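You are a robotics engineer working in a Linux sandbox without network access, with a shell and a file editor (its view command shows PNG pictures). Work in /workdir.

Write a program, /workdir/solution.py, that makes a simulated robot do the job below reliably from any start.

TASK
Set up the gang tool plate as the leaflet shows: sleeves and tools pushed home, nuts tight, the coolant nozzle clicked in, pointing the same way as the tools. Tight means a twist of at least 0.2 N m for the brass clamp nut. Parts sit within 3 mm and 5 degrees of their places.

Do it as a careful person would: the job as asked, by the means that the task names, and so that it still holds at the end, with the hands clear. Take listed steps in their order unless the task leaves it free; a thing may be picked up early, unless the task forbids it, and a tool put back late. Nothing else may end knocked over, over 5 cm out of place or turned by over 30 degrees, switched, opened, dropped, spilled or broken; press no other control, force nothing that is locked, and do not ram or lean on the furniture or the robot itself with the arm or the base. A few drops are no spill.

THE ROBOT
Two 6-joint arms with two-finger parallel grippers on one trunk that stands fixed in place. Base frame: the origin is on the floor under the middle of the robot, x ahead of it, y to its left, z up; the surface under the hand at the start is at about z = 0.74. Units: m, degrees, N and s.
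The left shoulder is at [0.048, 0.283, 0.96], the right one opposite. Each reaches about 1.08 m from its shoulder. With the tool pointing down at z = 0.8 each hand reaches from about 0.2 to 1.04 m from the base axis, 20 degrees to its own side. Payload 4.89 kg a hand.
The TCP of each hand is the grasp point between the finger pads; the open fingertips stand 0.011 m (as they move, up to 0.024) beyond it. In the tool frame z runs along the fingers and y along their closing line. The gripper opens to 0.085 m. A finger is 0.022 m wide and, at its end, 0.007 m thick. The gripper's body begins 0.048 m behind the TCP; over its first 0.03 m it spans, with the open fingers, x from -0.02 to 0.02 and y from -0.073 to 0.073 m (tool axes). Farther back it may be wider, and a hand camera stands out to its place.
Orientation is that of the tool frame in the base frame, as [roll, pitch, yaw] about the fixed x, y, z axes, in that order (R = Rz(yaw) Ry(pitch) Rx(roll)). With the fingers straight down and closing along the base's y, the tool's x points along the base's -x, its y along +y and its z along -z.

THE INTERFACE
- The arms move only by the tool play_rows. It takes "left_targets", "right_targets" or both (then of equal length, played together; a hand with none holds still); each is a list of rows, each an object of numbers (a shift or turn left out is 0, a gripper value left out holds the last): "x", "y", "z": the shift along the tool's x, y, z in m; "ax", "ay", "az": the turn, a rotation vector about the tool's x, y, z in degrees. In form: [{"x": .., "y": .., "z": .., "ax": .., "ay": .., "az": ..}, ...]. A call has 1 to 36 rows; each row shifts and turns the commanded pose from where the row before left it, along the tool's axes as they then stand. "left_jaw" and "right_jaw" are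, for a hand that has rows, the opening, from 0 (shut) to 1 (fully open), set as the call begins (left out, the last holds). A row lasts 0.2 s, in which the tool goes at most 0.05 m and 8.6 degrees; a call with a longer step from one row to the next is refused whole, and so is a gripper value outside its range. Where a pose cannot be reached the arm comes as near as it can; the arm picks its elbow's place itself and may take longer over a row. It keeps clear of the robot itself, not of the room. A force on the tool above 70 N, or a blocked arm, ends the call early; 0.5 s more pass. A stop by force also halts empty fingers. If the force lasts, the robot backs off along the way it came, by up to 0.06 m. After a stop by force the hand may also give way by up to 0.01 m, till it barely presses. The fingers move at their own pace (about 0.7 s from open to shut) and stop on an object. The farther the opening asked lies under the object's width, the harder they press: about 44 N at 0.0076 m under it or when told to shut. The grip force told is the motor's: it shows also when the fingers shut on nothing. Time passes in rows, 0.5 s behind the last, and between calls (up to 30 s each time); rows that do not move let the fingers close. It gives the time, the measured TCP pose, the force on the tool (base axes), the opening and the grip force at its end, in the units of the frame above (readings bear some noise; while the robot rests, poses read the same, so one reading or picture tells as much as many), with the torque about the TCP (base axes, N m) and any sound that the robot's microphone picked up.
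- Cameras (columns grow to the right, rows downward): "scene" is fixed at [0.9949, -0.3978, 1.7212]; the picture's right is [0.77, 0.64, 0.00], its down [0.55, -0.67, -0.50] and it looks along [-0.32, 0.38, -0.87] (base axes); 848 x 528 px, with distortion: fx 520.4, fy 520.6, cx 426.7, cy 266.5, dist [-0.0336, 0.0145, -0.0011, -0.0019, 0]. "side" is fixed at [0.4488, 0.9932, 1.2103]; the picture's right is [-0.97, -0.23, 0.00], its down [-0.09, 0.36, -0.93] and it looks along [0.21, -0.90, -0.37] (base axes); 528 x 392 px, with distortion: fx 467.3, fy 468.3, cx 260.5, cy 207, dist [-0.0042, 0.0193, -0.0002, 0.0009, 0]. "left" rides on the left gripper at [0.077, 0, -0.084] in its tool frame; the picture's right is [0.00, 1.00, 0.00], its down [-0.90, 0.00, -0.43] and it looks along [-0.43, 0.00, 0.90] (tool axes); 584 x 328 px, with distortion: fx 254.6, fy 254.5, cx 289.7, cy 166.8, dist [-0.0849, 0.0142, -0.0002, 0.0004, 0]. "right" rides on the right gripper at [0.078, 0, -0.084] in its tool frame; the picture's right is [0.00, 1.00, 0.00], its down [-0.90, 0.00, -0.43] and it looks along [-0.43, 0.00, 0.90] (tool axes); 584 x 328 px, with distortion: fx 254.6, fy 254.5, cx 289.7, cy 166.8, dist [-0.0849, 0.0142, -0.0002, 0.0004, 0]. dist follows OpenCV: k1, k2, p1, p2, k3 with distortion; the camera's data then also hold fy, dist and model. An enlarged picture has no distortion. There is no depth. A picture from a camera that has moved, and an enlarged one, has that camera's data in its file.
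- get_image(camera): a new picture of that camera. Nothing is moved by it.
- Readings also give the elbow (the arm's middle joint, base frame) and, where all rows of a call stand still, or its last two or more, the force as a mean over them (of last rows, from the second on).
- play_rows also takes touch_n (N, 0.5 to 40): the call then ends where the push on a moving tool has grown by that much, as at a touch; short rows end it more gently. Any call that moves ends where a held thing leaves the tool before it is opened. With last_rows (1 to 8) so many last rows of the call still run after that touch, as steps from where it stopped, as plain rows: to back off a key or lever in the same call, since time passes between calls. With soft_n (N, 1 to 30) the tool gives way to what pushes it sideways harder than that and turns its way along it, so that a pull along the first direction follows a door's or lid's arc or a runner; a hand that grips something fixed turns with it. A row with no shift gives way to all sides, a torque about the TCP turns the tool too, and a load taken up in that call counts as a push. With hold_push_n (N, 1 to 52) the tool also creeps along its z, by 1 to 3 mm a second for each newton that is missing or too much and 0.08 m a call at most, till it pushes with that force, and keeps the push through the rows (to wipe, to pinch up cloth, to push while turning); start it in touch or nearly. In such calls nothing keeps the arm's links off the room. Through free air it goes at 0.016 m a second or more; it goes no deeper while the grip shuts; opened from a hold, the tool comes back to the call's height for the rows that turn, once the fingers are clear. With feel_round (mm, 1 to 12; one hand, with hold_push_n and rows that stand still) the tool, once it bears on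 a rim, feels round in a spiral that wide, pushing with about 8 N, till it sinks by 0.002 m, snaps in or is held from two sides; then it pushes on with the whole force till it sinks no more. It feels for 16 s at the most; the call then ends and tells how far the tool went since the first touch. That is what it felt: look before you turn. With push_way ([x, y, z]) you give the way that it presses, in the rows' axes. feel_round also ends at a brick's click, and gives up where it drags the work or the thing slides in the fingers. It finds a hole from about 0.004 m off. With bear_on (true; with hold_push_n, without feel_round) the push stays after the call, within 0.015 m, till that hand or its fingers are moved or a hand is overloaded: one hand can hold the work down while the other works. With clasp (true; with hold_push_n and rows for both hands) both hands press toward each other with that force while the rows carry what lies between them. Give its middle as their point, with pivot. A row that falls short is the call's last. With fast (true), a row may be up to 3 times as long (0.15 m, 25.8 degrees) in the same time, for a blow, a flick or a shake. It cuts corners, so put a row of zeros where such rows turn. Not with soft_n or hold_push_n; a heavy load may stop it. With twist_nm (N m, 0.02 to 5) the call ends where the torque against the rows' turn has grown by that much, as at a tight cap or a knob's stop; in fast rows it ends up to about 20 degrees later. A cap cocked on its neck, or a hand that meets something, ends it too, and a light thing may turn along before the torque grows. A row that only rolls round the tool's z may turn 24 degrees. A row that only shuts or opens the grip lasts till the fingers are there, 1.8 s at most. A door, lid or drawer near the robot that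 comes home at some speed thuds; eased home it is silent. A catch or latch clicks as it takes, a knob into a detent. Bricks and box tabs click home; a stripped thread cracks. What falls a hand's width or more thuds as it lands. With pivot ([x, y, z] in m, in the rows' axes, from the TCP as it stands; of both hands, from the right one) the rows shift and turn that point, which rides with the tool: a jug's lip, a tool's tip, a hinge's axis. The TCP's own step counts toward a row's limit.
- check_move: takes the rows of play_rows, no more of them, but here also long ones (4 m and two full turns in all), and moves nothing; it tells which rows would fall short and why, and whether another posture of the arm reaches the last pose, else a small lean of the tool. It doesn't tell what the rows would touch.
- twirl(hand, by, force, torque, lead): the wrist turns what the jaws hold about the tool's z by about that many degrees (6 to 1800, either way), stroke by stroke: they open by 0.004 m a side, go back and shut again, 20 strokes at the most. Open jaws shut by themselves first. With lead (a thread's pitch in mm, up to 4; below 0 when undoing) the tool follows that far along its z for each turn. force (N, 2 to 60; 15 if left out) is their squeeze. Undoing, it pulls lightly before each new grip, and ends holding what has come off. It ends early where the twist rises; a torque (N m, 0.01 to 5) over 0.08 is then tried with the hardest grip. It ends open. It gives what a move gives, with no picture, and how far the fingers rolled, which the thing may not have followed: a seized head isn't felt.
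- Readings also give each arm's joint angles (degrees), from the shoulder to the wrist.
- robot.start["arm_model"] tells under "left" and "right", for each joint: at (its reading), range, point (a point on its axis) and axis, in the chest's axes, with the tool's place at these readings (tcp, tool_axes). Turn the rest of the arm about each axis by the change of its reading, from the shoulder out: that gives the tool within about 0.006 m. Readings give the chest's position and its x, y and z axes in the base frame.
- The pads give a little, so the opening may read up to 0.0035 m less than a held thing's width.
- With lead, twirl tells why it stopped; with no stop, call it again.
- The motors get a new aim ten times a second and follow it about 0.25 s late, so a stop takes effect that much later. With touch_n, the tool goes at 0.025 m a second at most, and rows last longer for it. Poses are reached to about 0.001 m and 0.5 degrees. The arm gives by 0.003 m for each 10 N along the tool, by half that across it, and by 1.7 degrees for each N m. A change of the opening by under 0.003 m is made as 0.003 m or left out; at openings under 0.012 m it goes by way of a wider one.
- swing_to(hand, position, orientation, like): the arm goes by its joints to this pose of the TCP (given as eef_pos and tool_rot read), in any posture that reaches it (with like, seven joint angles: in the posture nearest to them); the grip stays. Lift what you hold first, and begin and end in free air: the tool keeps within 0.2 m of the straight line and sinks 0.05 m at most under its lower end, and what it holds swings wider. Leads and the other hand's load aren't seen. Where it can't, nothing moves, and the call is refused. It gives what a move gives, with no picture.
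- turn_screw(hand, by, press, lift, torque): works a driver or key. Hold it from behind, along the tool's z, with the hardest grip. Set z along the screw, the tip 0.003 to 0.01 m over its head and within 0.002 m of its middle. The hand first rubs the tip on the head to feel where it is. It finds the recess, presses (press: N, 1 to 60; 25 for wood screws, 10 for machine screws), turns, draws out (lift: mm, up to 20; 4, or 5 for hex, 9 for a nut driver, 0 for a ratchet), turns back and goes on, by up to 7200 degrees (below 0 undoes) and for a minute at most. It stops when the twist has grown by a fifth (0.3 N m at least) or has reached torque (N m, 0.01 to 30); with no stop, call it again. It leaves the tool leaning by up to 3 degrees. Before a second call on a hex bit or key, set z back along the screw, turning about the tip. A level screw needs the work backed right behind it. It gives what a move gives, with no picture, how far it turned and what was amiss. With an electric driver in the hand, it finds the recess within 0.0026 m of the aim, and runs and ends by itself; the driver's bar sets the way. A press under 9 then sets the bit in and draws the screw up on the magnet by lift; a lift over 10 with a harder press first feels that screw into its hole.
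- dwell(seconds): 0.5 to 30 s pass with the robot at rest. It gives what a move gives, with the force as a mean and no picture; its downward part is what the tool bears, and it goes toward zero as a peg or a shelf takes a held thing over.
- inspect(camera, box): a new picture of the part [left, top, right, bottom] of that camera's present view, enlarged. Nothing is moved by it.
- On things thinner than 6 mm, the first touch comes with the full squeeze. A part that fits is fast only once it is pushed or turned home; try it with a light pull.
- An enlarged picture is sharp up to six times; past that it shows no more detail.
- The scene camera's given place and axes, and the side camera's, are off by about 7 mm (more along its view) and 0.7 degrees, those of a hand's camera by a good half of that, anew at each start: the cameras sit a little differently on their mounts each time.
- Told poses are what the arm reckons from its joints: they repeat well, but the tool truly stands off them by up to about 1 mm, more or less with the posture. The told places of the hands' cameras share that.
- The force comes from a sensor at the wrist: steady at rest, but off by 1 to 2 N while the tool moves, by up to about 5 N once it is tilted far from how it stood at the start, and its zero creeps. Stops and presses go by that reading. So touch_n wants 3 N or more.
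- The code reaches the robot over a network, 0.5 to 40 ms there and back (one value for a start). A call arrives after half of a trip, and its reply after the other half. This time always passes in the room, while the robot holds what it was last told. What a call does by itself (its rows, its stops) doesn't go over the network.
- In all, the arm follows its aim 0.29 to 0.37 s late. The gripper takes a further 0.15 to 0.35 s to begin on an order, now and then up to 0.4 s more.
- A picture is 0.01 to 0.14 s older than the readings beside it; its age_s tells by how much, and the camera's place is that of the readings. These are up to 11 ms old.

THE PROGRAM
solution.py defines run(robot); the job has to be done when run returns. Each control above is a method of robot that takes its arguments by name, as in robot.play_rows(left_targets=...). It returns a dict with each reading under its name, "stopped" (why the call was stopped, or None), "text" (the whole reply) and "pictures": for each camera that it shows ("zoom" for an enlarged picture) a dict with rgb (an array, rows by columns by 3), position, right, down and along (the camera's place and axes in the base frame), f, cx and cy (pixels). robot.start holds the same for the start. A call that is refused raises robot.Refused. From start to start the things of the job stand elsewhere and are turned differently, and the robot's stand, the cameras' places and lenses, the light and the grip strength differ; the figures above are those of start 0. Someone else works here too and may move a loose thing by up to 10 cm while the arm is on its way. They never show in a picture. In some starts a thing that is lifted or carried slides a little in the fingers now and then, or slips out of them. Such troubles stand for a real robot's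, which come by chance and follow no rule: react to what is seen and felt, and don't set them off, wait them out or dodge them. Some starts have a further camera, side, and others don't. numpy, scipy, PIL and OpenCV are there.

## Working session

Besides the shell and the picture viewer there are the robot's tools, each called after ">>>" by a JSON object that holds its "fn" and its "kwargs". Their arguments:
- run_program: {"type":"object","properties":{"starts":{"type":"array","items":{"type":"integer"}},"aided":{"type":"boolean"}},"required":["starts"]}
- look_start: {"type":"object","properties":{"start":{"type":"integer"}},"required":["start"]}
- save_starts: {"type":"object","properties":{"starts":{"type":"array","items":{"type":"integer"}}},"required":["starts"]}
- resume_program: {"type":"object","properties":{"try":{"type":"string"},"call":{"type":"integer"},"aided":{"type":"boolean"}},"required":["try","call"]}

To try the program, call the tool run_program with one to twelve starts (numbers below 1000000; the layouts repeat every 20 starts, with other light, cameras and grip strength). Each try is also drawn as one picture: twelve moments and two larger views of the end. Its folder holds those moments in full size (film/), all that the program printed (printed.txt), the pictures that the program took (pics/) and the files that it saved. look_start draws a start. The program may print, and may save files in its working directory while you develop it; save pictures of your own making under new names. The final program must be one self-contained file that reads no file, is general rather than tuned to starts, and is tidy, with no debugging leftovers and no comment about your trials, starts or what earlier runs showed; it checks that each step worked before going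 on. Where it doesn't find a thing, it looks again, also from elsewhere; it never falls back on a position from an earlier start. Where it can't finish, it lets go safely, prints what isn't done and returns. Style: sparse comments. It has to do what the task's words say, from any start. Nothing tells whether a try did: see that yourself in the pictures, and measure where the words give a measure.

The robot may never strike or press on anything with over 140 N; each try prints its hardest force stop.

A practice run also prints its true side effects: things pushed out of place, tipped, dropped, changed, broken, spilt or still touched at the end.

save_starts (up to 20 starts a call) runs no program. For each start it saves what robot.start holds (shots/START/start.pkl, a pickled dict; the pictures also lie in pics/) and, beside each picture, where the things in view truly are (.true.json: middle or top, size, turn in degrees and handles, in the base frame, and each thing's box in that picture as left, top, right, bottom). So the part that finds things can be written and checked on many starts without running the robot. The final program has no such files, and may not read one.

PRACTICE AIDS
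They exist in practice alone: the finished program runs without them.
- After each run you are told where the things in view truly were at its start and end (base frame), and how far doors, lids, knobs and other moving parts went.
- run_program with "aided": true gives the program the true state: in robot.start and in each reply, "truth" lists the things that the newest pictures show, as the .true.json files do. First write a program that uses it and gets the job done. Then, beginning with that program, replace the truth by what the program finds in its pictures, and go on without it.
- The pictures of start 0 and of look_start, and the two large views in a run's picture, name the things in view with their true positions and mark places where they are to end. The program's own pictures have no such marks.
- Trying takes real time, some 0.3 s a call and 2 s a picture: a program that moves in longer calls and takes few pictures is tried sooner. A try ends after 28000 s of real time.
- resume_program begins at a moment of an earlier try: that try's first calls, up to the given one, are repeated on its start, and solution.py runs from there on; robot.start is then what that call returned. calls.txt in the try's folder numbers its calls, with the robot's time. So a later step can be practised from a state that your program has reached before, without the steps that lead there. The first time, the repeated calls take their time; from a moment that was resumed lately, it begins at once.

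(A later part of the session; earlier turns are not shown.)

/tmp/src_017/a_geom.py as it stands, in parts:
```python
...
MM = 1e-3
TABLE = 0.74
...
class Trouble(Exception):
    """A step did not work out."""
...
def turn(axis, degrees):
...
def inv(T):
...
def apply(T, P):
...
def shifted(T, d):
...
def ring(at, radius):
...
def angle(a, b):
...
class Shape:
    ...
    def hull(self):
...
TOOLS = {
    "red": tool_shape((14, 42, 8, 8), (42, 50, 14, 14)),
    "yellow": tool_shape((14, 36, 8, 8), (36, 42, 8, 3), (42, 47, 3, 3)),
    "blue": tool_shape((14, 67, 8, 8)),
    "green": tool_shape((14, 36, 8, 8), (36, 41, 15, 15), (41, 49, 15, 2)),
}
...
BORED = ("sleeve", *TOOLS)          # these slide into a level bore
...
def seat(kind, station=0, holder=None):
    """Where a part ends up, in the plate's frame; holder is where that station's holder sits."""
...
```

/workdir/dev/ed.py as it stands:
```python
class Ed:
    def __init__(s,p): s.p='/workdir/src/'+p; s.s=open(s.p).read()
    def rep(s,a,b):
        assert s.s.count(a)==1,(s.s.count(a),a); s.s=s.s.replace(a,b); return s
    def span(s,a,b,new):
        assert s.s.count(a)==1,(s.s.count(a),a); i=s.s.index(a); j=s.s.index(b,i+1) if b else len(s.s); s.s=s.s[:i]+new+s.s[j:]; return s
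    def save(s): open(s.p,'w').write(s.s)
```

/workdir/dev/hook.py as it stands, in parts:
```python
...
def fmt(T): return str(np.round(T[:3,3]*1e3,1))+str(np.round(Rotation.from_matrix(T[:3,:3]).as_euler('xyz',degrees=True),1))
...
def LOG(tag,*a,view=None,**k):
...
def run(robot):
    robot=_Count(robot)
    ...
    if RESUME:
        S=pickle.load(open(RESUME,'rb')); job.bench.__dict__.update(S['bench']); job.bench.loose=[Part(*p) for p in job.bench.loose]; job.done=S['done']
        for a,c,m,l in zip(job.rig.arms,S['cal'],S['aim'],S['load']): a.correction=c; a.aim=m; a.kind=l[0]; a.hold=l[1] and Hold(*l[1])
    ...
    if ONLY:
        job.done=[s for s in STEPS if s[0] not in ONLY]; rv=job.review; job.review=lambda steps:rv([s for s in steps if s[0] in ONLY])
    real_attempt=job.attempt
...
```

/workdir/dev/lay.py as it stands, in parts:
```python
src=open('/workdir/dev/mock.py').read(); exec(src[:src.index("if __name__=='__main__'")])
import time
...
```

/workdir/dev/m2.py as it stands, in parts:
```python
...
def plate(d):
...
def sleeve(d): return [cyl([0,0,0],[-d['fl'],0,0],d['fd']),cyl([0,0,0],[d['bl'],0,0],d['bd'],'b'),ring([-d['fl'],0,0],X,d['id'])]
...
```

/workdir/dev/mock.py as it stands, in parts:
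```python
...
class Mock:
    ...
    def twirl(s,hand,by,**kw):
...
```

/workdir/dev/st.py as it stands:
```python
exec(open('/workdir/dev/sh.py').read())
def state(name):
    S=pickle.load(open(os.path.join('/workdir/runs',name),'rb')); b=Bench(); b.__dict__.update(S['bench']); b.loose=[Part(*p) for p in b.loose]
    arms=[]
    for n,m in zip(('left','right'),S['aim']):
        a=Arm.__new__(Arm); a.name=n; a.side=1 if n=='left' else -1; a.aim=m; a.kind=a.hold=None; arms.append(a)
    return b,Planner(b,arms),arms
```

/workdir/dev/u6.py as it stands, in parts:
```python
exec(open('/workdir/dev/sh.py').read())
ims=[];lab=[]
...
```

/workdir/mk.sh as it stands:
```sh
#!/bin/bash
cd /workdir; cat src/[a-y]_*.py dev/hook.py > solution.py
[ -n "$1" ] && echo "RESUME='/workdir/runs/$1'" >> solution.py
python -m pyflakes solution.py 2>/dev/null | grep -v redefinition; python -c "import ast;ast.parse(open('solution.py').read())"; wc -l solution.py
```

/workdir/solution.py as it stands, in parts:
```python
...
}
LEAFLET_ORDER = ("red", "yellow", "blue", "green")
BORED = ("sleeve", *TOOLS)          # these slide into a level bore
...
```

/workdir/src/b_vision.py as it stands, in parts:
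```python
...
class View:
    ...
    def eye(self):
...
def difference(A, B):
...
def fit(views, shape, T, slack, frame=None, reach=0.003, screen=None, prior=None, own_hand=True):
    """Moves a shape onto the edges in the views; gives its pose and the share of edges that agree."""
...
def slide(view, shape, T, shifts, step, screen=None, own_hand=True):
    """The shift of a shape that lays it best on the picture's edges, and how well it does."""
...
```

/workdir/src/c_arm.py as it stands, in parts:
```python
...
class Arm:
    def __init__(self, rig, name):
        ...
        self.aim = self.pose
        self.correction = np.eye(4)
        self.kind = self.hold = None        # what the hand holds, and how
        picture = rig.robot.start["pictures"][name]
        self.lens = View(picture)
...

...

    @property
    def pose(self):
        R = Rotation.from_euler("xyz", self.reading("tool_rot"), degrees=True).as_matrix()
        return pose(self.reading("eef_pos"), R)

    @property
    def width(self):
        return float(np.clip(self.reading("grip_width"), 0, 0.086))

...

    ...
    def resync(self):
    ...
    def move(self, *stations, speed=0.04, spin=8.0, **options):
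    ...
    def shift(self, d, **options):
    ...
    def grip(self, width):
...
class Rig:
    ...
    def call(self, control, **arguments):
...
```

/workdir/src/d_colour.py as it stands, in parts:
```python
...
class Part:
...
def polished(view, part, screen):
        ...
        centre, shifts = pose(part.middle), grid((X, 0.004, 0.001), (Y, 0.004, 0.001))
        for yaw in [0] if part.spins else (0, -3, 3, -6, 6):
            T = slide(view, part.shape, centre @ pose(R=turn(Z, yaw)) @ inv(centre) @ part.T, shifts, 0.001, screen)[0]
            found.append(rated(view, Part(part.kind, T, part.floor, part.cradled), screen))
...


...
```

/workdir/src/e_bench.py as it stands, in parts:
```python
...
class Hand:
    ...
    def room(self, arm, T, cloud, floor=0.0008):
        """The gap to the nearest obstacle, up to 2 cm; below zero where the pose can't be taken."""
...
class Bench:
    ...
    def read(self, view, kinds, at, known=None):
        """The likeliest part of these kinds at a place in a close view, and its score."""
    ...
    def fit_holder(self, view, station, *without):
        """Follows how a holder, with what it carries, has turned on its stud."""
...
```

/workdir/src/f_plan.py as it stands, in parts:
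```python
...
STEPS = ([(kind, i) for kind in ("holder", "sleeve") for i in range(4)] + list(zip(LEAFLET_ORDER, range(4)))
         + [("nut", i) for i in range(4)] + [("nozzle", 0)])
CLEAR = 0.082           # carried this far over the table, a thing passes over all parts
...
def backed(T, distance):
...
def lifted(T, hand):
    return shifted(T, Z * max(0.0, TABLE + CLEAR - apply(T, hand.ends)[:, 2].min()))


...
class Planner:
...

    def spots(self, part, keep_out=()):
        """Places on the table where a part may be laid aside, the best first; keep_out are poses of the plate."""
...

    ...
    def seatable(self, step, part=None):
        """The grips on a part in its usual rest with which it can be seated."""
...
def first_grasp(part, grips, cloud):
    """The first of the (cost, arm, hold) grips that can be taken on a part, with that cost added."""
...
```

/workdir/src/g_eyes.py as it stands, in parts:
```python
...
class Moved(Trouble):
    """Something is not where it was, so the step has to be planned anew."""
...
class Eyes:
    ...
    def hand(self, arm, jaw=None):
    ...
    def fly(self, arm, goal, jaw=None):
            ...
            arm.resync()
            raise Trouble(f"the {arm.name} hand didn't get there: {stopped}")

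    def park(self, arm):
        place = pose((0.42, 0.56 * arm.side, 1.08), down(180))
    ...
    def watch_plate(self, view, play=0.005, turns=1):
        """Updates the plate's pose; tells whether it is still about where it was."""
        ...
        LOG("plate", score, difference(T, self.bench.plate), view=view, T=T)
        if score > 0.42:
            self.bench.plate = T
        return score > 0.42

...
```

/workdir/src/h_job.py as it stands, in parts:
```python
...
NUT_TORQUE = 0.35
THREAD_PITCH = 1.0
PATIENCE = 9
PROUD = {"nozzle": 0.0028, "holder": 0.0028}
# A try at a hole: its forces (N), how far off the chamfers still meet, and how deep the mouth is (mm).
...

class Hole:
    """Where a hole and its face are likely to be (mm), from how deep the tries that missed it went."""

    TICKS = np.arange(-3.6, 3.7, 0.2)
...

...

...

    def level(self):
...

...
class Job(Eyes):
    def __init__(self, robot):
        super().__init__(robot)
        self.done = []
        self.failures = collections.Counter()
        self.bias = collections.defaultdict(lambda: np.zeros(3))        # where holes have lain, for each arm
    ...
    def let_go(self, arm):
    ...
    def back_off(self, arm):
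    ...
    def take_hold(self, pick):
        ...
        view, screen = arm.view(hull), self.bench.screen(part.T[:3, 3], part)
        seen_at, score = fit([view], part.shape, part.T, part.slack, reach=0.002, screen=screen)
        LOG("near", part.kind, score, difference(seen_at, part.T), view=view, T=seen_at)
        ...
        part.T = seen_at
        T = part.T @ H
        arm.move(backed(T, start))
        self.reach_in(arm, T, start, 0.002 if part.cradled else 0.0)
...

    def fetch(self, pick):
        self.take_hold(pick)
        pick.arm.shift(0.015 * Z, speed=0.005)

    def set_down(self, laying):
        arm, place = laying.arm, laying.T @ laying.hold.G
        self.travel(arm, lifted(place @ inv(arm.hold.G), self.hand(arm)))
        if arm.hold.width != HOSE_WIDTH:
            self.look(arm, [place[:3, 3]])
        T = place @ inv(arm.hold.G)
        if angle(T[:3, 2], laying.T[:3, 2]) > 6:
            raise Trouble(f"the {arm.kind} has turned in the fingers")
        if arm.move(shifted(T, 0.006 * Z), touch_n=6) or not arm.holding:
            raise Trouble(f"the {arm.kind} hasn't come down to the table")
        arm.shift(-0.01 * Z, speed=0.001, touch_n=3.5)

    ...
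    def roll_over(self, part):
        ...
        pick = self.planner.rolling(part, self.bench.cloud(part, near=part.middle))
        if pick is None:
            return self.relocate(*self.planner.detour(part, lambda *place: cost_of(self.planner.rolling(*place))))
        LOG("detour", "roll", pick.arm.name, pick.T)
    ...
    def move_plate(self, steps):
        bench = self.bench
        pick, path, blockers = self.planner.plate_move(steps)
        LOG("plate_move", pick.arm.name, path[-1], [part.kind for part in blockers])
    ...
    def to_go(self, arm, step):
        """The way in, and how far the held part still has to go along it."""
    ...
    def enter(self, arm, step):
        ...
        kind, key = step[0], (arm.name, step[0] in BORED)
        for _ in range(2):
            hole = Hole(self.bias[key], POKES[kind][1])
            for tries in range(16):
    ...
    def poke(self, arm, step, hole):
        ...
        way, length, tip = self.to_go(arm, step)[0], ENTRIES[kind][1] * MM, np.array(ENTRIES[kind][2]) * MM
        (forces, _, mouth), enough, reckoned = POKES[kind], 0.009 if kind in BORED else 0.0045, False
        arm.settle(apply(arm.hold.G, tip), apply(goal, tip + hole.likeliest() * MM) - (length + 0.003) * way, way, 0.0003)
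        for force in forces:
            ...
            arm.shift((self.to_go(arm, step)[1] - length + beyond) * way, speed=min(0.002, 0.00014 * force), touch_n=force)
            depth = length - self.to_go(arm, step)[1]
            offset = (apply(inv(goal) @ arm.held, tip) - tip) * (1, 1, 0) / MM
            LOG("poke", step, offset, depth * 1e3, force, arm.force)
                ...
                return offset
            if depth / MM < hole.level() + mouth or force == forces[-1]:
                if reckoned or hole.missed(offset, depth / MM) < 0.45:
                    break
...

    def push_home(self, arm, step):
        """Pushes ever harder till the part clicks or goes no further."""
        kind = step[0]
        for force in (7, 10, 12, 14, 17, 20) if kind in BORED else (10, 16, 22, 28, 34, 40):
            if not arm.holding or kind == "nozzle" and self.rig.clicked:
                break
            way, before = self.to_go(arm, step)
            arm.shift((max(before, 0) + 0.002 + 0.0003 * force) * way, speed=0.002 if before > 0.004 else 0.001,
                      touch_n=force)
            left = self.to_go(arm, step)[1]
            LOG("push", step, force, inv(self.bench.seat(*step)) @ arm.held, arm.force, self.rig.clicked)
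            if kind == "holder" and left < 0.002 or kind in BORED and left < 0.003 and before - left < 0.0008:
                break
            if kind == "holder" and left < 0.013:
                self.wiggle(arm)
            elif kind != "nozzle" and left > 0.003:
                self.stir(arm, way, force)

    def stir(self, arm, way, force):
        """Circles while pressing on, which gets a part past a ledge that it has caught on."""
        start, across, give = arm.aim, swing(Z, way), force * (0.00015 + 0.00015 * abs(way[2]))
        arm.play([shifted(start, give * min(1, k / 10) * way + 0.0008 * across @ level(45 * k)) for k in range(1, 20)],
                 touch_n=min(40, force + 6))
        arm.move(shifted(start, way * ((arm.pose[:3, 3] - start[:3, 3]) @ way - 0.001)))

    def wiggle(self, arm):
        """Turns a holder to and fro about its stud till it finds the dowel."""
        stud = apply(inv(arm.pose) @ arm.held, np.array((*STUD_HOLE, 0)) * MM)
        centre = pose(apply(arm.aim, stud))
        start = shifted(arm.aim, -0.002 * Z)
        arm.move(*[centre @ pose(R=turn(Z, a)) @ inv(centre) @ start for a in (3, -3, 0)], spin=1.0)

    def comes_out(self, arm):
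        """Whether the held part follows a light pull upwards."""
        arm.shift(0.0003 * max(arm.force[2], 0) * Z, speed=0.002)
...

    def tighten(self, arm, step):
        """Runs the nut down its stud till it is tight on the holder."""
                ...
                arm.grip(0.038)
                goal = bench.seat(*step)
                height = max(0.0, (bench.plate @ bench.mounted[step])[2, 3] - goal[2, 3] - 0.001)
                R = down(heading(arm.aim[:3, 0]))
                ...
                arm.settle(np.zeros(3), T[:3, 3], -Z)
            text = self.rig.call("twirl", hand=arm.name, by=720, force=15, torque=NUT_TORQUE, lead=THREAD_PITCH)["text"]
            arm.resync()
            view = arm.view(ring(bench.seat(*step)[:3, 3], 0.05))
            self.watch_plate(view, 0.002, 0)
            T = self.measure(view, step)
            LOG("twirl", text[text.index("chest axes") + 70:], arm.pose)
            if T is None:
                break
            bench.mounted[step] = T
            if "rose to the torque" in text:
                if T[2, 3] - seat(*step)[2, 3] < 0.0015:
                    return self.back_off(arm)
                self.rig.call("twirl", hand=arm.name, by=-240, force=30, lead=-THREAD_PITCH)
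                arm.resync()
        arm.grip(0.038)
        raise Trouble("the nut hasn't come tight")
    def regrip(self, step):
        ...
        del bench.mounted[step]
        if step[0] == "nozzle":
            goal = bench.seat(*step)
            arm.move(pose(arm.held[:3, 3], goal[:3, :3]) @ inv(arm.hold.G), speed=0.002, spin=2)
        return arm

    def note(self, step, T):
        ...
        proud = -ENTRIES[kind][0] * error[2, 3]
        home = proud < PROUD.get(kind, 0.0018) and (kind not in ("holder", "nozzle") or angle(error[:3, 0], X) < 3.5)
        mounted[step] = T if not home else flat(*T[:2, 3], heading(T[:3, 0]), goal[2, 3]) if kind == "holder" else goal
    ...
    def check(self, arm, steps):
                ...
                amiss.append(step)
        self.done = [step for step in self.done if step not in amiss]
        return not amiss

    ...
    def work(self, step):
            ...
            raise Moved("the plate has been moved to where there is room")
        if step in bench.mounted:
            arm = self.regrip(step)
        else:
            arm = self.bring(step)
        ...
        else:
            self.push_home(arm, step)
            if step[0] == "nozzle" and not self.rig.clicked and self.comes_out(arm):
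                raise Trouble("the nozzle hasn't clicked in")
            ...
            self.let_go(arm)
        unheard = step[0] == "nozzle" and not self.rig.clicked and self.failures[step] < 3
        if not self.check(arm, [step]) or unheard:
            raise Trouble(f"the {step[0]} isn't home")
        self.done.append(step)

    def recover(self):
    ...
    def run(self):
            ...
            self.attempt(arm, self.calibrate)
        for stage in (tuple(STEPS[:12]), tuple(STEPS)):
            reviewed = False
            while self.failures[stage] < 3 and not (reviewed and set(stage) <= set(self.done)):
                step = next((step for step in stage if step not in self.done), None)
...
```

```bash
cd /workdir && cat > /tmp/e5.py <<'EOF'
import sys; sys.path.insert(0,'/workdir/dev')
from ed import Ed
Ed('a_geom.py').rep('''LEAFLET_ORDER = (''','''END_FOR_END = pose((0, 0, -0.014), turn(X, 180))
LEAFLET_ORDER = (''').save()
e=Ed('d_colour.py')
e.rep('''    @property
    def slack(self):''','''    @property
    def guesses(self):
        """Its pose, and for a tool the reversed one, which looks much alike."""
        return [self.T] + [self.T @ END_FOR_END] * (self.kind in TOOLS)

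    @property
    def slack(self):''')
e.rep('''        for yaw in [0] if part.spins else (0, -3, 3, -6, 6):
            T = slide(view, part.shape, centre @ pose(R=turn(Z, yaw)) @ inv(centre) @ part.T, shifts, 0.001, screen)[0]''',
'''        for guess, yaw in itertools.product(part.guesses, [0] if part.spins else (0, -3, 3, -6, 6)):
            T = slide(view, part.shape, centre @ pose(R=turn(Z, yaw)) @ inv(centre) @ guess, shifts, 0.001, screen)[0]''')
e.save()
e=Ed('f_plan.py')
e.rep('''    return shifted(T, Z * max(0.0, TABLE + CLEAR - apply(T, hand.ends)[:, 2].min()))''',
'''    lowest = min(apply(T, hand.ends)[:, 2].min(), apply(T, hand.body)[:, 2].min() - 0.008)
    return shifted(T, Z * max(0.0, TABLE + CLEAR - lowest))''')
e.rep('''    def spots(self, part''','''    def way_out(self, arm, hand, part):
        """The pose, aside if something overhangs the part that has been gripped, from which it can be lifted."""
        cloud = self.bench.cloud(part, near=part.middle)
        above = cloud[cloud[:, 2] > apply(part.T, part.shape.hull())[:, 2].max()]

        def merit(d):
            rising = min(hand.room(arm, shifted(arm.aim, d + h * Z), above) for h in np.arange(0, CLEAR, 0.008))
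            sliding = min(hand.room(arm, shifted(arm.aim, k * d), cloud) for k in (0.3, 0.6, 1))
            return min(rising, 0.004) + min(sliding, 0) - 0.03 * np.linalg.norm(d)

        if part.cradled or merit(np.zeros(3)) > 0.003:
            return arm.aim
        return shifted(arm.aim, max((d for r in (0, 0.008, 0.02, 0.035) for d in ring(np.zeros(3), r)), key=merit))

    def spots(self, part''')
e.save()
e=Ed('c_arm.py')
e.rep('''        self.correction = np.eye(4)
''','''        self.correction = np.eye(4)
        self.tare = np.zeros(3)             # the force that is read in free air
''').save()
e=Ed('g_eyes.py')
e.rep('''            raise Trouble(f"the {arm.name} hand didn't get there: {stopped}")
''','''            raise Trouble(f"the {arm.name} hand didn't get there: {stopped}")
        arm.tare = arm.force
''').save()
e=Ed('h_job.py')
e.span('PROUD = {','''

class Hole''','''MOUTH = 3.5             # a part that is this far (mm) past a face has found its hole
# A try at a hole: its forces (N), and how far off (mm) the chamfers still meet.
POKES = {"holder": ((8, 11, 15), 1.4), "nut": ((5, 8, 12), 1.6), "nozzle": ((5, 14, 24, 36), 1.3),
         **{kind: ((4, 7, 11), 2.1) for kind in BORED}}
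''')
e.rep("home = proud < PROUD.get(kind, 0.0018) and (kind not in (\"holder\", \"nozzle\") or angle(error[:3, 0], X) < 3.5)",
 "straight = kind not in (\"holder\", \"nozzle\") or angle(error[:3, 0], X) < 3.5\n        home = straight and proud < (0.0018 if kind in BORED else 0.0028)")
e.span('''        seen_at, score = fit([view], part.shape, part.T''','''        T = part.T @ H
        arm.move(backed(T, start))''','''        seen_at, score = max((fit([view], part.shape, guess, part.slack, reach=0.002, screen=screen)
                              for guess in part.guesses), key=lambda found: found[1])
        LOG("near", part.kind, score, difference(seen_at, part.T), view=view, T=seen_at)
        turned, part.T = angle(seen_at[:3, 2], part.T[:3, 2]) > 90, seen_at
        if score < 0.4 or turned:
            self.back_off(arm)
            raise Moved(f"the {part.kind} lies differently")
''')
e.span('''    def fetch(self, pick):''','''    def set_down(''','''    def fetch(self, pick):
        arm, kind = pick.arm, pick.part.kind
        self.take_hold(pick)
        arm.shift(0.004 * Z, speed=0.004)
        aside = self.planner.way_out(arm, self.hand(arm), pick.part)
        stopped = arm.move(aside, lifted(aside, self.hand(arm)), speed=0.005, touch_n=6)
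        if not arm.holding:
            raise Trouble(f"the {kind} has slipped out of the fingers")
        if stopped:
            arm.shift((aside[2, 3] - 0.004 - arm.aim[2, 3]) * Z, speed=0.005)
            self.bench.loose.append(Part(kind, arm.held, pick.part.floor, pick.part.cradled))
            self.let_go(arm)
            raise Trouble(f"the {kind} has caught on something")

''')
e.rep('''        (forces, _, mouth), enough, reckoned = POKES[kind], 0.009 if kind in BORED else 0.0045, False
''','''        forces, enough, depth, reckoned = POKES[kind][0], 0.009 if kind in BORED else 0.0045, -1.0, False
''')
e.rep('''            depth = length - self.to_go(arm, step)[1]
''','''            before, depth = depth, length - self.to_go(arm, step)[1]
''')
e.rep('''            if depth / MM < hole.level() + mouth or force == forces[-1]:
''','''            promising = depth / MM > hole.level() + MOUTH or kind == "nozzle" and depth > before + 0.0004
            if not promising or force == forces[-1]:
''')
e.span('''    def push_home(self''','''    def stir(''','''    def push_home(self, arm, step):
        """Pushes a holder, a sleeve or a tool ever harder till it goes no further."""
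        kind = step[0]
        for force in (7, 10, 12, 14, 17, 20) if kind in BORED else (10, 16, 22, 28, 34, 40):
            way, before = self.to_go(arm, step)
            arm.shift((max(before, 0) + 0.002 + 0.0003 * force) * way, speed=0.002 if before > 0.004 else 0.001,
                      touch_n=force)
            left = self.to_go(arm, step)[1]
            LOG("push", step, force, inv(self.bench.seat(*step)) @ arm.held, arm.force, self.rig.clicked)
            if not arm.holding or left < 0.003 and (kind == "holder" or before - left < 0.0008):
                break
            if kind == "holder" and left < 0.013:
                self.wiggle(arm)
            elif left > 0.003:
                self.stir(arm, way, force)

    def click_in(self, arm):
        """Presses the nozzle down ever harder till it clicks."""
        for force in (*range(10, 51, 4), 50, 50):
            if self.rig.clicked or not arm.holding:
                break
            self.bear_down(arm, force)
        while arm.force[2] - arm.tare[2] > 5:
            self.bear_down(arm, 0)
        if not self.rig.clicked and not arm.shift(0.02 * Z, speed=0.001, touch_n=9):
            raise Trouble("the nozzle hasn't gone in")

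    def bear_down(self, arm, force):
        """Gives way to the force from the side, and brings the downward one nearer to this."""
        felt = arm.force - arm.tare
        arm.shift(np.r_[0.0002 * felt[:2], 0.00033 * (felt[2] - force)], speed=0.001)
        LOG("push", "nozzle", force, inv(self.bench.seat("nozzle", 0)) @ arm.held, arm.force - arm.tare, self.rig.clicked)

''')
e.span('''    def comes_out(self''','''    def tighten(''','''    def twirl(self, arm, by, force, torque):
        """Turns a nut; tells whether the twist has risen to the torque."""
        reply = self.rig.call("twirl", hand=arm.name, by=by, force=force, torque=torque, lead=THREAD_PITCH * by / abs(by))
        arm.resync()
        LOG("twirl", reply["text"][reply["text"].index("chest axes") + 70:], arm.pose, arm.width)
        return "rose to the torque" in reply["text"]

    def loosen(self, step):
        """Undoes a tight nut by a turn, so that its holder frees the sleeve."""
        arm = self.regrip(step)
        arm.kind = arm.hold = None
        self.bench.mounted[step] = shifted(seat(*step), THREAD_PITCH * MM * Z)
        self.done.discard(step)
        self.twirl(arm, -360, 40, 4 * NUT_TORQUE)
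        arm.grip(0.038)
        self.back_off(arm)

''')
e.rep('''            text = self.rig.call("twirl", hand=arm.name, by=720, force=15, torque=NUT_TORQUE, lead=THREAD_PITCH)["text"]
            arm.resync()
''','''            tight = self.twirl(arm, 720, 15, NUT_TORQUE)
''')
e.rep('''            LOG("twirl", text[text.index("chest axes") + 70:], arm.pose)
''','')
e.rep('''            if "rose to the torque" in text:''','''            if tight:''')
e.rep('''                self.rig.call("twirl", hand=arm.name, by=-240, force=30, lead=-THREAD_PITCH)
                arm.resync()
''','''                self.twirl(arm, -240, 40, 4 * NUT_TORQUE)
''')
e.rep("        self.done = []\n","        self.done = set()\n")
e.rep("        self.done = [step for step in self.done if step not in amiss]\n","        self.done -= set(amiss)\n")
e.rep("set(stage) <= set(self.done)","self.done.issuperset(stage)")
e.rep('''        if step in bench.mounted:
            arm = self.regrip(step)
''','''        if step[0] in BORED and ("nut", step[1]) in self.done:
            self.loosen(("nut", step[1]))
        covered, tool = [step], (LEAFLET_ORDER[step[1]], step[1])
        if step[0] == "sleeve" and step in bench.mounted and tool in bench.mounted:
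            covered, step = [step, tool], tool          # the tool's collar pushes the sleeve
        if step in bench.mounted:
            arm = self.regrip(step)
''')
e.span('''            self.push_home(arm, step)
            if step[0] == "nozzle" and''','''            goal = bench.seat(*step)
            way, left''','''            if step[0] == "nozzle":
                self.click_in(arm)
            else:
                self.push_home(arm, step)
''')
e.rep('''self.failures[step] < 3
        if not self.check(arm, [step]) or unheard:''','''self.failures[step] < PATIENCE - 2
        if not self.check(arm, covered) or unheard:''')
e.rep("        self.done.append(step)\n","        self.done.update(covered)\n")
e.rep("for stage in (tuple(STEPS[:12]), tuple(STEPS)):","for stage in (tuple(STEPS[:12]), tuple(STEPS[:16]), tuple(STEPS)):")
e.save()
EOF
python /tmp/e5.py && sed -i "s/job.done=S\['done'\]/job.done=set(S['done'])/; s/job.done=\[s for s in STEPS if s\[0\] not in ONLY\]/job.done={s for s in STEPS if s[0] not in ONLY}/" dev/hook.py && ./mk.sh; python - <<'EOF'
import glob,numpy as np
for f in sorted(glob.glob('/workdir/runs/021*/log.txt')):
    s=[(float(l.split()[4]),l[:3]) for l in open(f) if ' plate 0' in l and 'closed' not in l]; print(f[14:26],sorted(s)[:5],np.median([x[0] for x in s]))
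EOF
python dev/u6.py 021 25:137,25:139,25:142,25:133 2 1400
```

```text
2377 solution.py
021_start20/ [(0.478, '144'), (0.481, '174'), (0.487, '142'), (0.489, '146'), (0.49, '170')] 0.67
021_start24/ [(0.459, '167'), (0.464, '169'), (0.468, '171'), (0.486, '187'), (0.497, '201')] 0.675
021_start25/ [(0.427, '142'), (0.471, '133'), (0.472, '135'), (0.474, '129'), (0.474, '139')] 0.631
021_start27/ [(0.424, '170'), (0.451, '172'), (0.479, '168'), (0.513, '146'), (0.515, '140')] 0.7
021_start29/ [(0.555, '158'), (0.571, '156'), (0.571, '160'), (0.575, '190'), (0.578, '188')] 0.711
021_start31/ [(0.45, '156'), (0.479, '160'), (0.48, '158'), (0.515, '132'), (0.526, '130')] 0.718
021_start38/ [(0.522, '177'), (0.527, '163'), (0.574, '165'), (0.6, '189'), (0.601, '171')] 0.7024999999999999
021_start39/ [(0.414, '154'), (0.431, '182'), (0.434, '152'), (0.449, '184'), (0.453, '158')] 0.668
```

View /workdir/v/a.png

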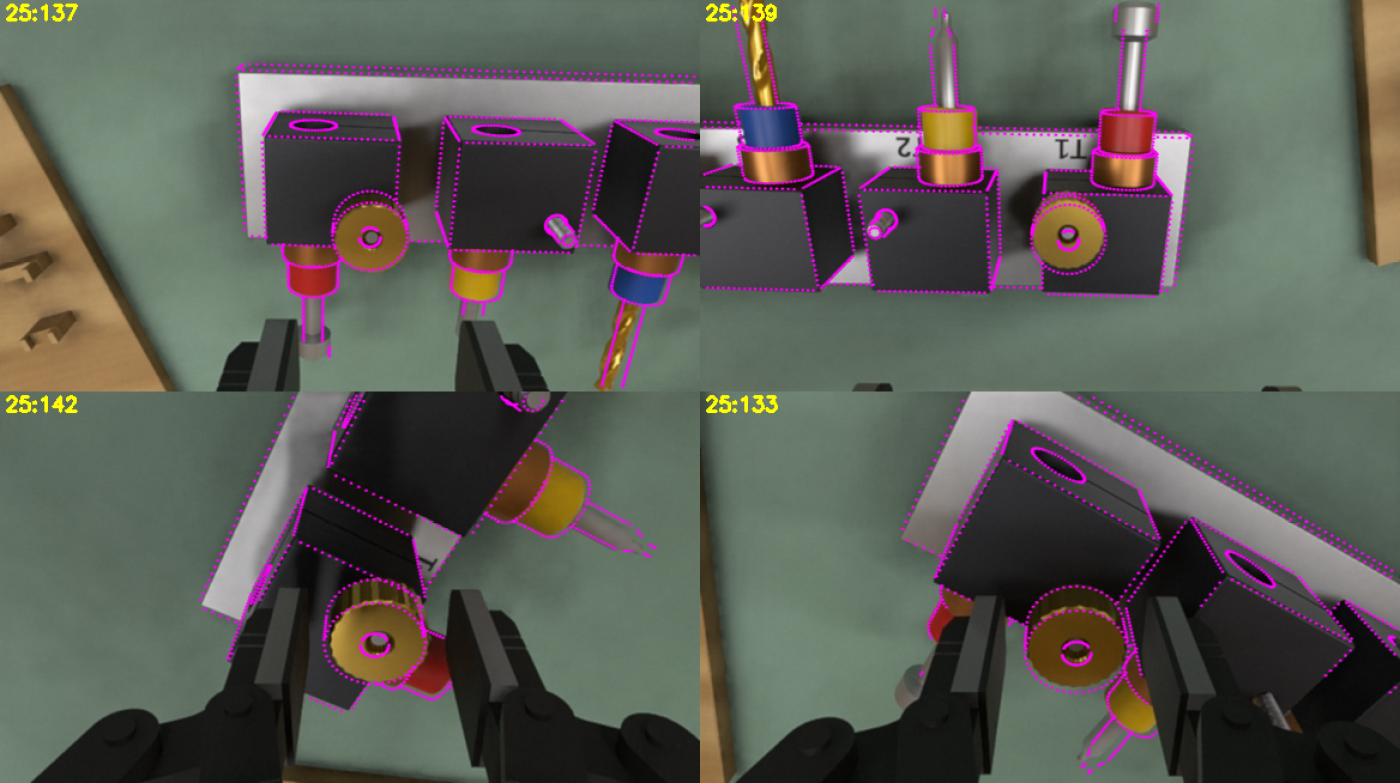

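```bash
cd /workdir && cat > /tmp/e6.py <<'EOF'
import sys; sys.path.insert(0,'/workdir/dev')
from ed import Ed
e=Ed('h_job.py')
e.rep('''            self.watch_plate(view, 0.002, 0)
''','''            bench.fit_holder(view, step[1])
            self.watch_plate(view, 0.002, 0)
''')
e.rep('''        while arm.force[2] - arm.tare[2] > 5:
            self.bear_down(arm, 0)''','''        for _ in range(2):
            self.bear_down(arm, 0)''')
e.save()
Ed('g_eyes.py').rep('''        if score > 0.42:
            self.bench.plate = T
        return score > 0.42''','''        there = score > 0.42 - 0.004 * len(self.bench.mounted)
        if there:
            self.bench.plate = T
        return there''').save()
s=open('/workdir/dev/mock.py').read()
EOF
python /tmp/e6.py && ./mk.sh; export OMP_NUM_THREADS=1; (python dev/mock.py 19 1 0.0 0.0 > /tmp/m0.txt 2>&1 &); python dev/mock.py 11 2 0.002 0.03 > /tmp/m1.txt 2>&1; sleep 30; tail -n 3 /tmp/m0.txt /tmp/m1.txt | cut -c1-300
```

```text
2379 solution.py
==> /tmp/m0.txt <==
The gang tool plate is set up.
calls 678 t 1159.0000000000182 real 135 fail {'hol3': 0.3, 'stage': 0.5, 'nut2': 0.3, 'nut3': 0.3}
layout 19 on 17 {}

==> /tmp/m1.txt <==
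The gang tool plate is set up.
calls 664 t 1141.4000000000149 real 147 fail {'hol0': 0.3, 'gre3': 1, 'stage': 0.5, 'noz0': 0.3}
layout 11 on 17 {}
```

```bash
cd /workdir && ./mk.sh; echo "ONLY=('nozzle',); MAXFAIL=4; LIMIT=1500" >> solution.py; ls runs/021_start39/state_8* runs/021_start31/state_7*
```

```text
2379 solution.py
runs/021_start31/state_715.pkl
runs/021_start31/state_736.pkl
runs/021_start31/state_76.pkl
runs/021_start39/state_820.pkl
runs/021_start39/state_824.pkl
runs/021_start39/state_852.pkl
runs/021_start39/state_854.pkl
runs/021_start39/state_858.pkl
runs/021_start39/state_86.pkl
runs/021_start39/state_862.pkl
runs/021_start39/state_890.pkl
runs/021_start39/state_892.pkl
runs/021_start39/state_896.pkl
```

>>> {"fn": "run_program", "kwargs": {"starts": [31,24]}}

```text
start 31: the program ran to its end; ended at 197 s after 138 calls; force stops 0; side effects: none; picture: runs/022_start31/film.png
truly, at the start (base frame, m): gang tool plate middle [0.632, 0.042, 0.775], turned -31.0 degrees; split tool holder middle [0.862, 0.242, 0.76], turned 96.0 degrees; bronze reducing sleeve middle [0.767, -0.232, 0.77], turned -115.0 degrees; red bar stop middle [0.603, -0.28, 0.77], turned -115.0 degrees; split tool holder middle [0.595, 0.2, 0.76], turned -30.0 degrees; bronze reducing sleeve middle [0.744, -0.283, 0.77], turned -115.0 degrees; yellow center drill middle [0.651, -0.179, 0.77], turned -115.0 degrees; split tool holder middle [0.554, 0.354, 0.76], turned 101.0 degrees; bronze reducing sleeve middle [0.721, -0.334, 0.77], turned -115.0 degrees; blue twist drill middle [0.572, -0.328, 0.77], turned -115.0 degrees; split tool holder middle [0.629, 0.308, 0.76], turned 160.0 degrees; bronze reducing sleeve middle [0.697, -0.385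, 0.77], turned -115.0 degrees; green countersink middle [0.627, -0.23, 0.77], turned -115.0 degrees; brass clamp nut middle [0.849, -0.039, 0.748], turned -135.0 degrees; brass clamp nut middle [0.757, 0.255, 0.748], turned -95.0 degrees; brass clamp nut middle [0.84, 0.024, 0.748], turned -115.0 degrees
truly, at the end (base frame, m): gang tool plate middle [0.636, 0.05, 0.775], turned -47.0 degrees; split tool holder middle [0.862, 0.242, 0.76], turned 96.0 degrees; bronze reducing sleeve middle [0.767, -0.232, 0.77], turned -115.0 degrees; red bar stop middle [0.603, -0.28, 0.77], turned -115.0 degrees; split tool holder middle [0.595, 0.2, 0.76], turned -30.0 degrees; bronze reducing sleeve middle [0.744, -0.283, 0.77], turned -115.0 degrees; yellow center drill middle [0.651, -0.179, 0.77], turned -115.0 degrees; split tool holder middle [0.554, 0.354, 0.76], turned 101.0 degrees; bronze reducing sleeve middle [0.721, -0.334, 0.77], turned -115.0 degrees; blue twist drill middle [0.572, -0.328, 0.77], turned -115.0 degrees; split tool holder middle [0.629, 0.308, 0.76], turned 160.0 degrees; bronze reducing sleeve middle [0.697, -0.385, 0.77], turned -115.0 degrees; green countersink middle [0.627, -0.23, 0.77], turned -115.0 degrees; brass clamp nut middle [0.849, -0.039, 0.748], turned -135.0 degrees; brass clamp nut middle [0.757, 0.255, 0.748], turned -95.0 degrees; brass clamp nut middle [0.84, 0.024, 0.748], turned -115.0 degrees
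The gang tool plate is set up.
calls 138 t 197.3 real 300 fail {'stage': 0.5, 'noz0': 0.6}

start 24: the program ran to its end; ended at 123 s after 95 calls; force stops 0; side effects: none; picture: runs/022_start24/film.png
truly, at the start (base frame, m): gang tool plate middle [0.657, -0.008, 0.775], turned -175.0 degrees; split tool holder middle [0.432, 0.377, 0.76], turned 167.0 degrees; bronze reducing sleeve middle [0.821, -0.107, 0.77], turned -83.0 degrees; red bar stop middle [0.707, -0.234, 0.77], turned -83.0 degrees; split tool holder middle [0.772, 0.155, 0.76], turned -129.0 degrees; bronze reducing sleeve middle [0.828, -0.163, 0.77], turned -83.0 degrees; yellow center drill middle [0.695, -0.122, 0.77], turned -83.0 degrees; split tool holder middle [0.642, 0.146, 0.76], turned -123.0 degrees; bronze reducing sleeve middle [0.835, -0.218, 0.77], turned -83.0 degrees; blue twist drill middle [0.704, -0.29, 0.77], turned -83.0 degrees; split tool holder middle [0.673, 0.385, 0.76], turned -3.0 degrees; bronze reducing sleeve middle [0.841, -0.274, 0.77], turned -83.0 degrees; green countersink middle [0.7, -0.178, 0.77], turned -83.0 degrees; brass clamp nut middle [0.532, 0.285, 0.748], turned 30.0 degrees; brass clamp nut middle [0.814, 0.093, 0.748], turned 11.0 degrees; brass clamp nut middle [0.746, 0.314, 0.748], turned -97.0 degrees
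truly, at the end (base frame, m): gang tool plate middle [0.657, -0.008, 0.775], turned -175.0 degrees; split tool holder middle [0.432, 0.377, 0.76], turned 167.0 degrees; bronze reducing sleeve middle [0.821, -0.107, 0.77], turned -83.0 degrees; red bar stop middle [0.707, -0.234, 0.77], turned -83.0 degrees; split tool holder middle [0.772, 0.155, 0.76], turned -129.0 degrees; bronze reducing sleeve middle [0.828, -0.163, 0.77], turned -83.0 degrees; yellow center drill middle [0.695, -0.122, 0.77], turned -83.0 degrees; split tool holder middle [0.642, 0.146, 0.76], turned -123.0 degrees; bronze reducing sleeve middle [0.835, -0.218, 0.77], turned -83.0 degrees; blue twist drill middle [0.704, -0.29, 0.77], turned -83.0 degrees; split tool holder middle [0.673, 0.385, 0.76], turned -3.0 degrees; bronze reducing sleeve middle [0.841, -0.274, 0.77], turned -83.0 degrees; green countersink middle [0.7, -0.178, 0.77], turned -83.0 degrees; brass clamp nut middle [0.532, 0.285, 0.748], turned 30.0 degrees; brass clamp nut middle [0.814, 0.093, 0.748], turned 11.0 degrees; brass clamp nut middle [0.746, 0.314, 0.748], turned -97.0 degrees
The gang tool plate is set up.
calls 95 t 123.0 real 196 fail {'stage': 0.5}
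```

```bash
cd /workdir && . dev/S.sh; for s in 31 24; do S 022_start$s 60 999 | grep -E "pokes|push|measure|trouble|held" | cut -c1-250; done; ./mk.sh 021_start39/state_820.pkl
```

```text
034 c92 held nozzle 0.671 [-0.1 -0.3 0][0.1 0 -0.3]
037 c113 held nozzle 0.867 [0.1 -0.1 0][-0.1 0 0]
  pokes -0.2,0.6:-0.9 0.0,0.5:3.0 -0.0,0.6:3.3 -0.2,0.4:0.5 -0.1,0.2:3.0 -0.0,0.6:3.7 -0.0,0.3:8.8
 c130 push nozzle 0 [0 0.4 0.2][-0.4 0.3 -0.2] [5.2 3 9.6] True
 c131 push nozzle 0 [0 0.4 0.2][-0.3 0.3 -0.2] [2.2 1 3.5] True
040 c135 measure nozzle0 0.957 0.785 [-0.1 -0.1 -0.3][-1.1 0.4 -0.1]
042 c137 measure nozzle0 0.871 0.806 [0.1 0.1 -0.2][0.1 -0.2 -0.2]
032 c77 held nozzle 0.768 [-0.4 -0.1 -0.4][0 0 0]
  pokes 0.1,-0.1:1.6 0.1,-0.1:3.3 0.2,-0.2:8.8
 c86 push nozzle 0 [0.1 0 0.3][-0.3 0 0] [0.1 0.2 5.6] True
 c87 push nozzle 0 [0.1 -0.1 0.2][-0.1 0 0.1] [0.5 0.4 1.2] True
035 c91 measure nozzle0 0.764 0.787 [0 0 -0.5][0 0 0]
037 c94 measure nozzle0 0.913 0.802 [0.1 0 -0.2][-1.1 -0.3 0.8]
2380 solution.py
```

```bash
cd /workdir && cat > /tmp/e7.py <<'EOF'
import sys; sys.path.insert(0,'/workdir/dev')
from ed import Ed
e=Ed('h_job.py')
e.rep("forces, enough, depth, reckoned = POKES[kind][0], 0.009 if kind in BORED else 0.0045, -1.0, False","forces, enough, depths, reckoned = POKES[kind][0], 0.009 if kind in BORED else 0.0045, [], False")
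e.rep('''            before, depth = depth, length - self.to_go(arm, step)[1]
''','''            depth = length - self.to_go(arm, step)[1]
            depths.append(depth)
''')
e.rep('''            promising = depth / MM > hole.level() + MOUTH or kind == "nozzle" and depth > before + 0.0004
            if not promising or force == forces[-1]:
''','''            yielding = kind == "nozzle" and (len(depths) == 1 or depth > depths[0] + 0.0005)
            if not yielding and depth / MM < hole.level() + MOUTH or force == forces[-1]:
''')
e.save()
EOF
python /tmp/e7.py; ./mk.sh 021_start39/state_820.pkl
```

```text
2381 solution.py
```

>>> {"fn": "resume_program", "kwargs": {"try": "021_start39", "call": 820}}

```text
start 39: the program ran to its end; ended at 2235 s after 128 calls; force stops 0; side effects: none; picture: runs/023_start39/film.png
truly, at the start (base frame, m): gang tool plate middle [0.811, -0.063, 0.775], turned -93.0 degrees; split tool holder middle [0.627, -0.076, 0.76], turned 11.0 degrees; bronze reducing sleeve middle [0.774, -0.287, 0.77], turned -66.0 degrees; red bar stop middle [0.703, -0.442, 0.77], turned -66.0 degrees; split tool holder middle [0.861, 0.18, 0.76], turned 155.0 degrees; bronze reducing sleeve middle [0.797, -0.338, 0.77], turned -66.0 degrees; yellow center drill middle [0.658, -0.34, 0.77], turned -66.0 degrees; split tool holder middle [0.995, 0.219, 0.76], turned 25.0 degrees; bronze reducing sleeve middle [0.82, -0.389, 0.77], turned -66.0 degrees; blue twist drill middle [0.718, -0.497, 0.77], turned -66.0 degrees; split tool holder middle [0.51, 0.215, 0.76], turned -169.0 degrees; bronze reducing sleeve middle [0.843, -0.44, 0.77], turned -66.0 degrees; green countersink middle [0.68, -0.391, 0.77], turned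 -66.0 degrees; brass clamp nut middle [0.733, -0.127, 0.748], turned 50.0 degrees; brass clamp nut middle [0.722, -0.02, 0.748], turned 129.0 degrees; brass clamp nut middle [0.775, 0.231, 0.748], turned 174.0 degrees
truly, at the end (base frame, m): gang tool plate middle [0.811, -0.063, 0.775], turned -93.0 degrees; split tool holder middle [0.818, 0.054, 0.776], turned -94.0 degrees; bronze reducing sleeve middle [0.803, 0.062, 0.778], turned -93.0 degrees; red bar stop middle [0.771, 0.064, 0.777], turned -94.0 degrees; split tool holder middle [0.814, -0.012, 0.776], turned -95.0 degrees; bronze reducing sleeve middle [0.797, -0.07, 0.778], turned -94.0 degrees; yellow center drill middle [0.77, -0.002, 0.777], turned -95.0 degrees; split tool holder middle [0.807, -0.144, 0.776], turned -94.0 degrees; bronze reducing sleeve middle [0.801, -0.004, 0.778], turned -94.0 degrees; blue twist drill middle [0.756, -0.067, 0.776], turned -94.0 degrees; split tool holder middle [0.811, -0.078, 0.776], turned -94.0 degrees; bronze reducing sleeve middle [0.796, -0.136, 0.778], turned -94.0 degrees; green countersink middle [0.763, -0.134, 0.777], turned -94.0 degrees; brass clamp nut middle [0.797, -0.158, 0.804], turned 8.0 degrees; brass clamp nut middle [0.807, 0.04, 0.805], turned 115.0 degrees; brass clamp nut middle [0.804, -0.026, 0.804], turned 136.0 degrees
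Not done: sleeve 1, sleeve 2, sleeve 3, sleeve 4, red 1, yellow 2, blue 3, green 4, nut 1
calls 128 t 2235.5 real 4788 fail {'sle0': 9}
```

```bash
cd /workdir && . dev/S.sh; S 023_start39 0 30 | cut -c1-200; grep twirl runs/023_start39/log.txt | cut -c1-400; ls runs/023_start39/state*|head -3; cat > /tmp/r.py <<'EOF'
exec(open('/workdir/dev/st.py').read())
b,pl,arms=state('021_start39/state_820.pkl')
for step in [('red',0),('yellow',1),('green',3)]:
    on=b.mounted.pop(step); print(step,fmt(inv(seat(*step))@on),len(pl.seatable(step)))
    s=b.mounted[('sleeve',step[1])]; b.mounted[('sleeve',step[1])]=seat('sleeve',step[1]); g=pl.seatable(step); print(len(g)); b.mounted[('sleeve',step[1])]=s
    part=Part(step[0],b.plate@on); part.T[:3,:3]=b.seat(*step)[:3,:3]; print(first_grasp(part,g,b.cloud(near=part.middle))[0] is not None)
    b.mounted[step]=on
EOF
python /tmp/r.py
```

```text
 c12 closed nut 0.0243 [-0.3 0 -0.5][0 0 0]
 c13 twirl s rolled: -360.0 / strokes: 4 [807.4 40.2 825.9][179.6 0.3 161.5] 0.0373
 c16 trouble sleeve0 there is no room to take hold of the red
003 c20 measure sleeve0 0.673 0.633 [0 0.2 -6.7][0.3 0 0]
 c20 trouble sleeve0 there is no room to take hold of the red
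    c13 t1987 twirl s rolled: -360.0 / strokes: 4 [807.4  40.2 825.9][179.6   0.3 161.5] 0.0373
runs/023_start39/state_123.pkl
runs/023_start39/state_125.pkl
runs/023_start39/state_16.pkl
('red', 0) [ 0.1  0.5 -7.8][ 0.4 -0.2 -0. ] 0
24
True
('yellow', 1) [ 0.   1.  -4.5][ 1.7 -0.  -0. ] 0
22
True
('green', 3) [ 0.1  0.9 -4.1][ 1.  -0.2 -0. ] 22
22
True
```

```bash
cd /workdir && cat > /tmp/e8.py <<'EOF'
import sys; sys.path.insert(0,'/workdir/dev')
from ed import Ed
e=Ed('h_job.py')
e.span('''        bench = self.bench
        on_plate = bench.mounted.pop(step)''','''        if pick is None:
            raise Trouble(f"there is no room to take hold''','''        bench, mounted = self.bench, self.bench.mounted
        part = Part(step[0], bench.plate @ mounted[step])
        bench.mounted = {other: T for other, T in mounted.items() if other != step}
        if step[0] in BORED:
            part.T[:3, :3] = bench.seat(*step)[:3, :3]
            bench.mounted.pop(("sleeve", step[1]), None)
        pick = first_grasp(part, self.planner.seatable(step), bench.cloud(near=part.middle))[0]
        bench.mounted = mounted
''')
e.save()
EOF
python /tmp/e8.py; ./mk.sh 021_start39/state_820.pkl
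```

```text
2381 solution.py
```

>>> {"fn": "resume_program", "kwargs": {"try": "021_start39", "call": 820}}

```text
start 39: the program ran to its end; ended at 2517 s after 195 calls; force stops 0; side effects: none; picture: runs/024_start39/film.png
truly, at the start (base frame, m): gang tool plate middle [0.811, -0.063, 0.775], turned -93.0 degrees; split tool holder middle [0.627, -0.076, 0.76], turned 11.0 degrees; bronze reducing sleeve middle [0.774, -0.287, 0.77], turned -66.0 degrees; red bar stop middle [0.703, -0.442, 0.77], turned -66.0 degrees; split tool holder middle [0.861, 0.18, 0.76], turned 155.0 degrees; bronze reducing sleeve middle [0.797, -0.338, 0.77], turned -66.0 degrees; yellow center drill middle [0.658, -0.34, 0.77], turned -66.0 degrees; split tool holder middle [0.995, 0.219, 0.76], turned 25.0 degrees; bronze reducing sleeve middle [0.82, -0.389, 0.77], turned -66.0 degrees; blue twist drill middle [0.718, -0.497, 0.77], turned -66.0 degrees; split tool holder middle [0.51, 0.215, 0.76], turned -169.0 degrees; bronze reducing sleeve middle [0.843, -0.44, 0.77], turned -66.0 degrees; green countersink middle [0.68, -0.391, 0.77], turned -66.0 degrees; brass clamp nut middle [0.733, -0.127, 0.748], turned 50.0 degrees; brass clamp nut middle [0.722, -0.02, 0.748], turned 129.0 degrees; brass clamp nut middle [0.775, 0.231, 0.748], turned 174.0 degrees
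truly, at the end (base frame, m): gang tool plate middle [0.811, -0.063, 0.775], turned -93.0 degrees; split tool holder middle [0.818, 0.054, 0.776], turned -94.0 degrees; bronze reducing sleeve middle [0.809, 0.061, 0.778], turned -94.0 degrees; red bar stop middle [0.778, 0.064, 0.777], turned -95.0 degrees; split tool holder middle [0.814, -0.012, 0.776], turned -95.0 degrees; bronze reducing sleeve middle [0.802, -0.071, 0.778], turned -94.0 degrees; yellow center drill middle [0.776, -0.002, 0.777], turned -95.0 degrees; split tool holder middle [0.807, -0.144, 0.776], turned -94.0 degrees; bronze reducing sleeve middle [0.806, -0.005, 0.778], turned -94.0 degrees; blue twist drill middle [0.762, -0.067, 0.777], turned -94.0 degrees; split tool holder middle [0.811, -0.078, 0.776], turned -95.0 degrees; bronze reducing sleeve middle [0.798, -0.137, 0.778], turned -94.0 degrees; green countersink middle [0.768, -0.134, 0.777], turned -94.0 degrees; brass clamp nut middle [0.797, -0.158, 0.804], turned 4.0 degrees; brass clamp nut middle [0.808, 0.04, 0.804], turned 117.0 degrees; brass clamp nut middle [0.804, -0.026, 0.804], turned 136.0 degrees
The gang tool plate is set up.
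calls 195 t 2517.2 real 2137 fail {'stage': 0.5}
```

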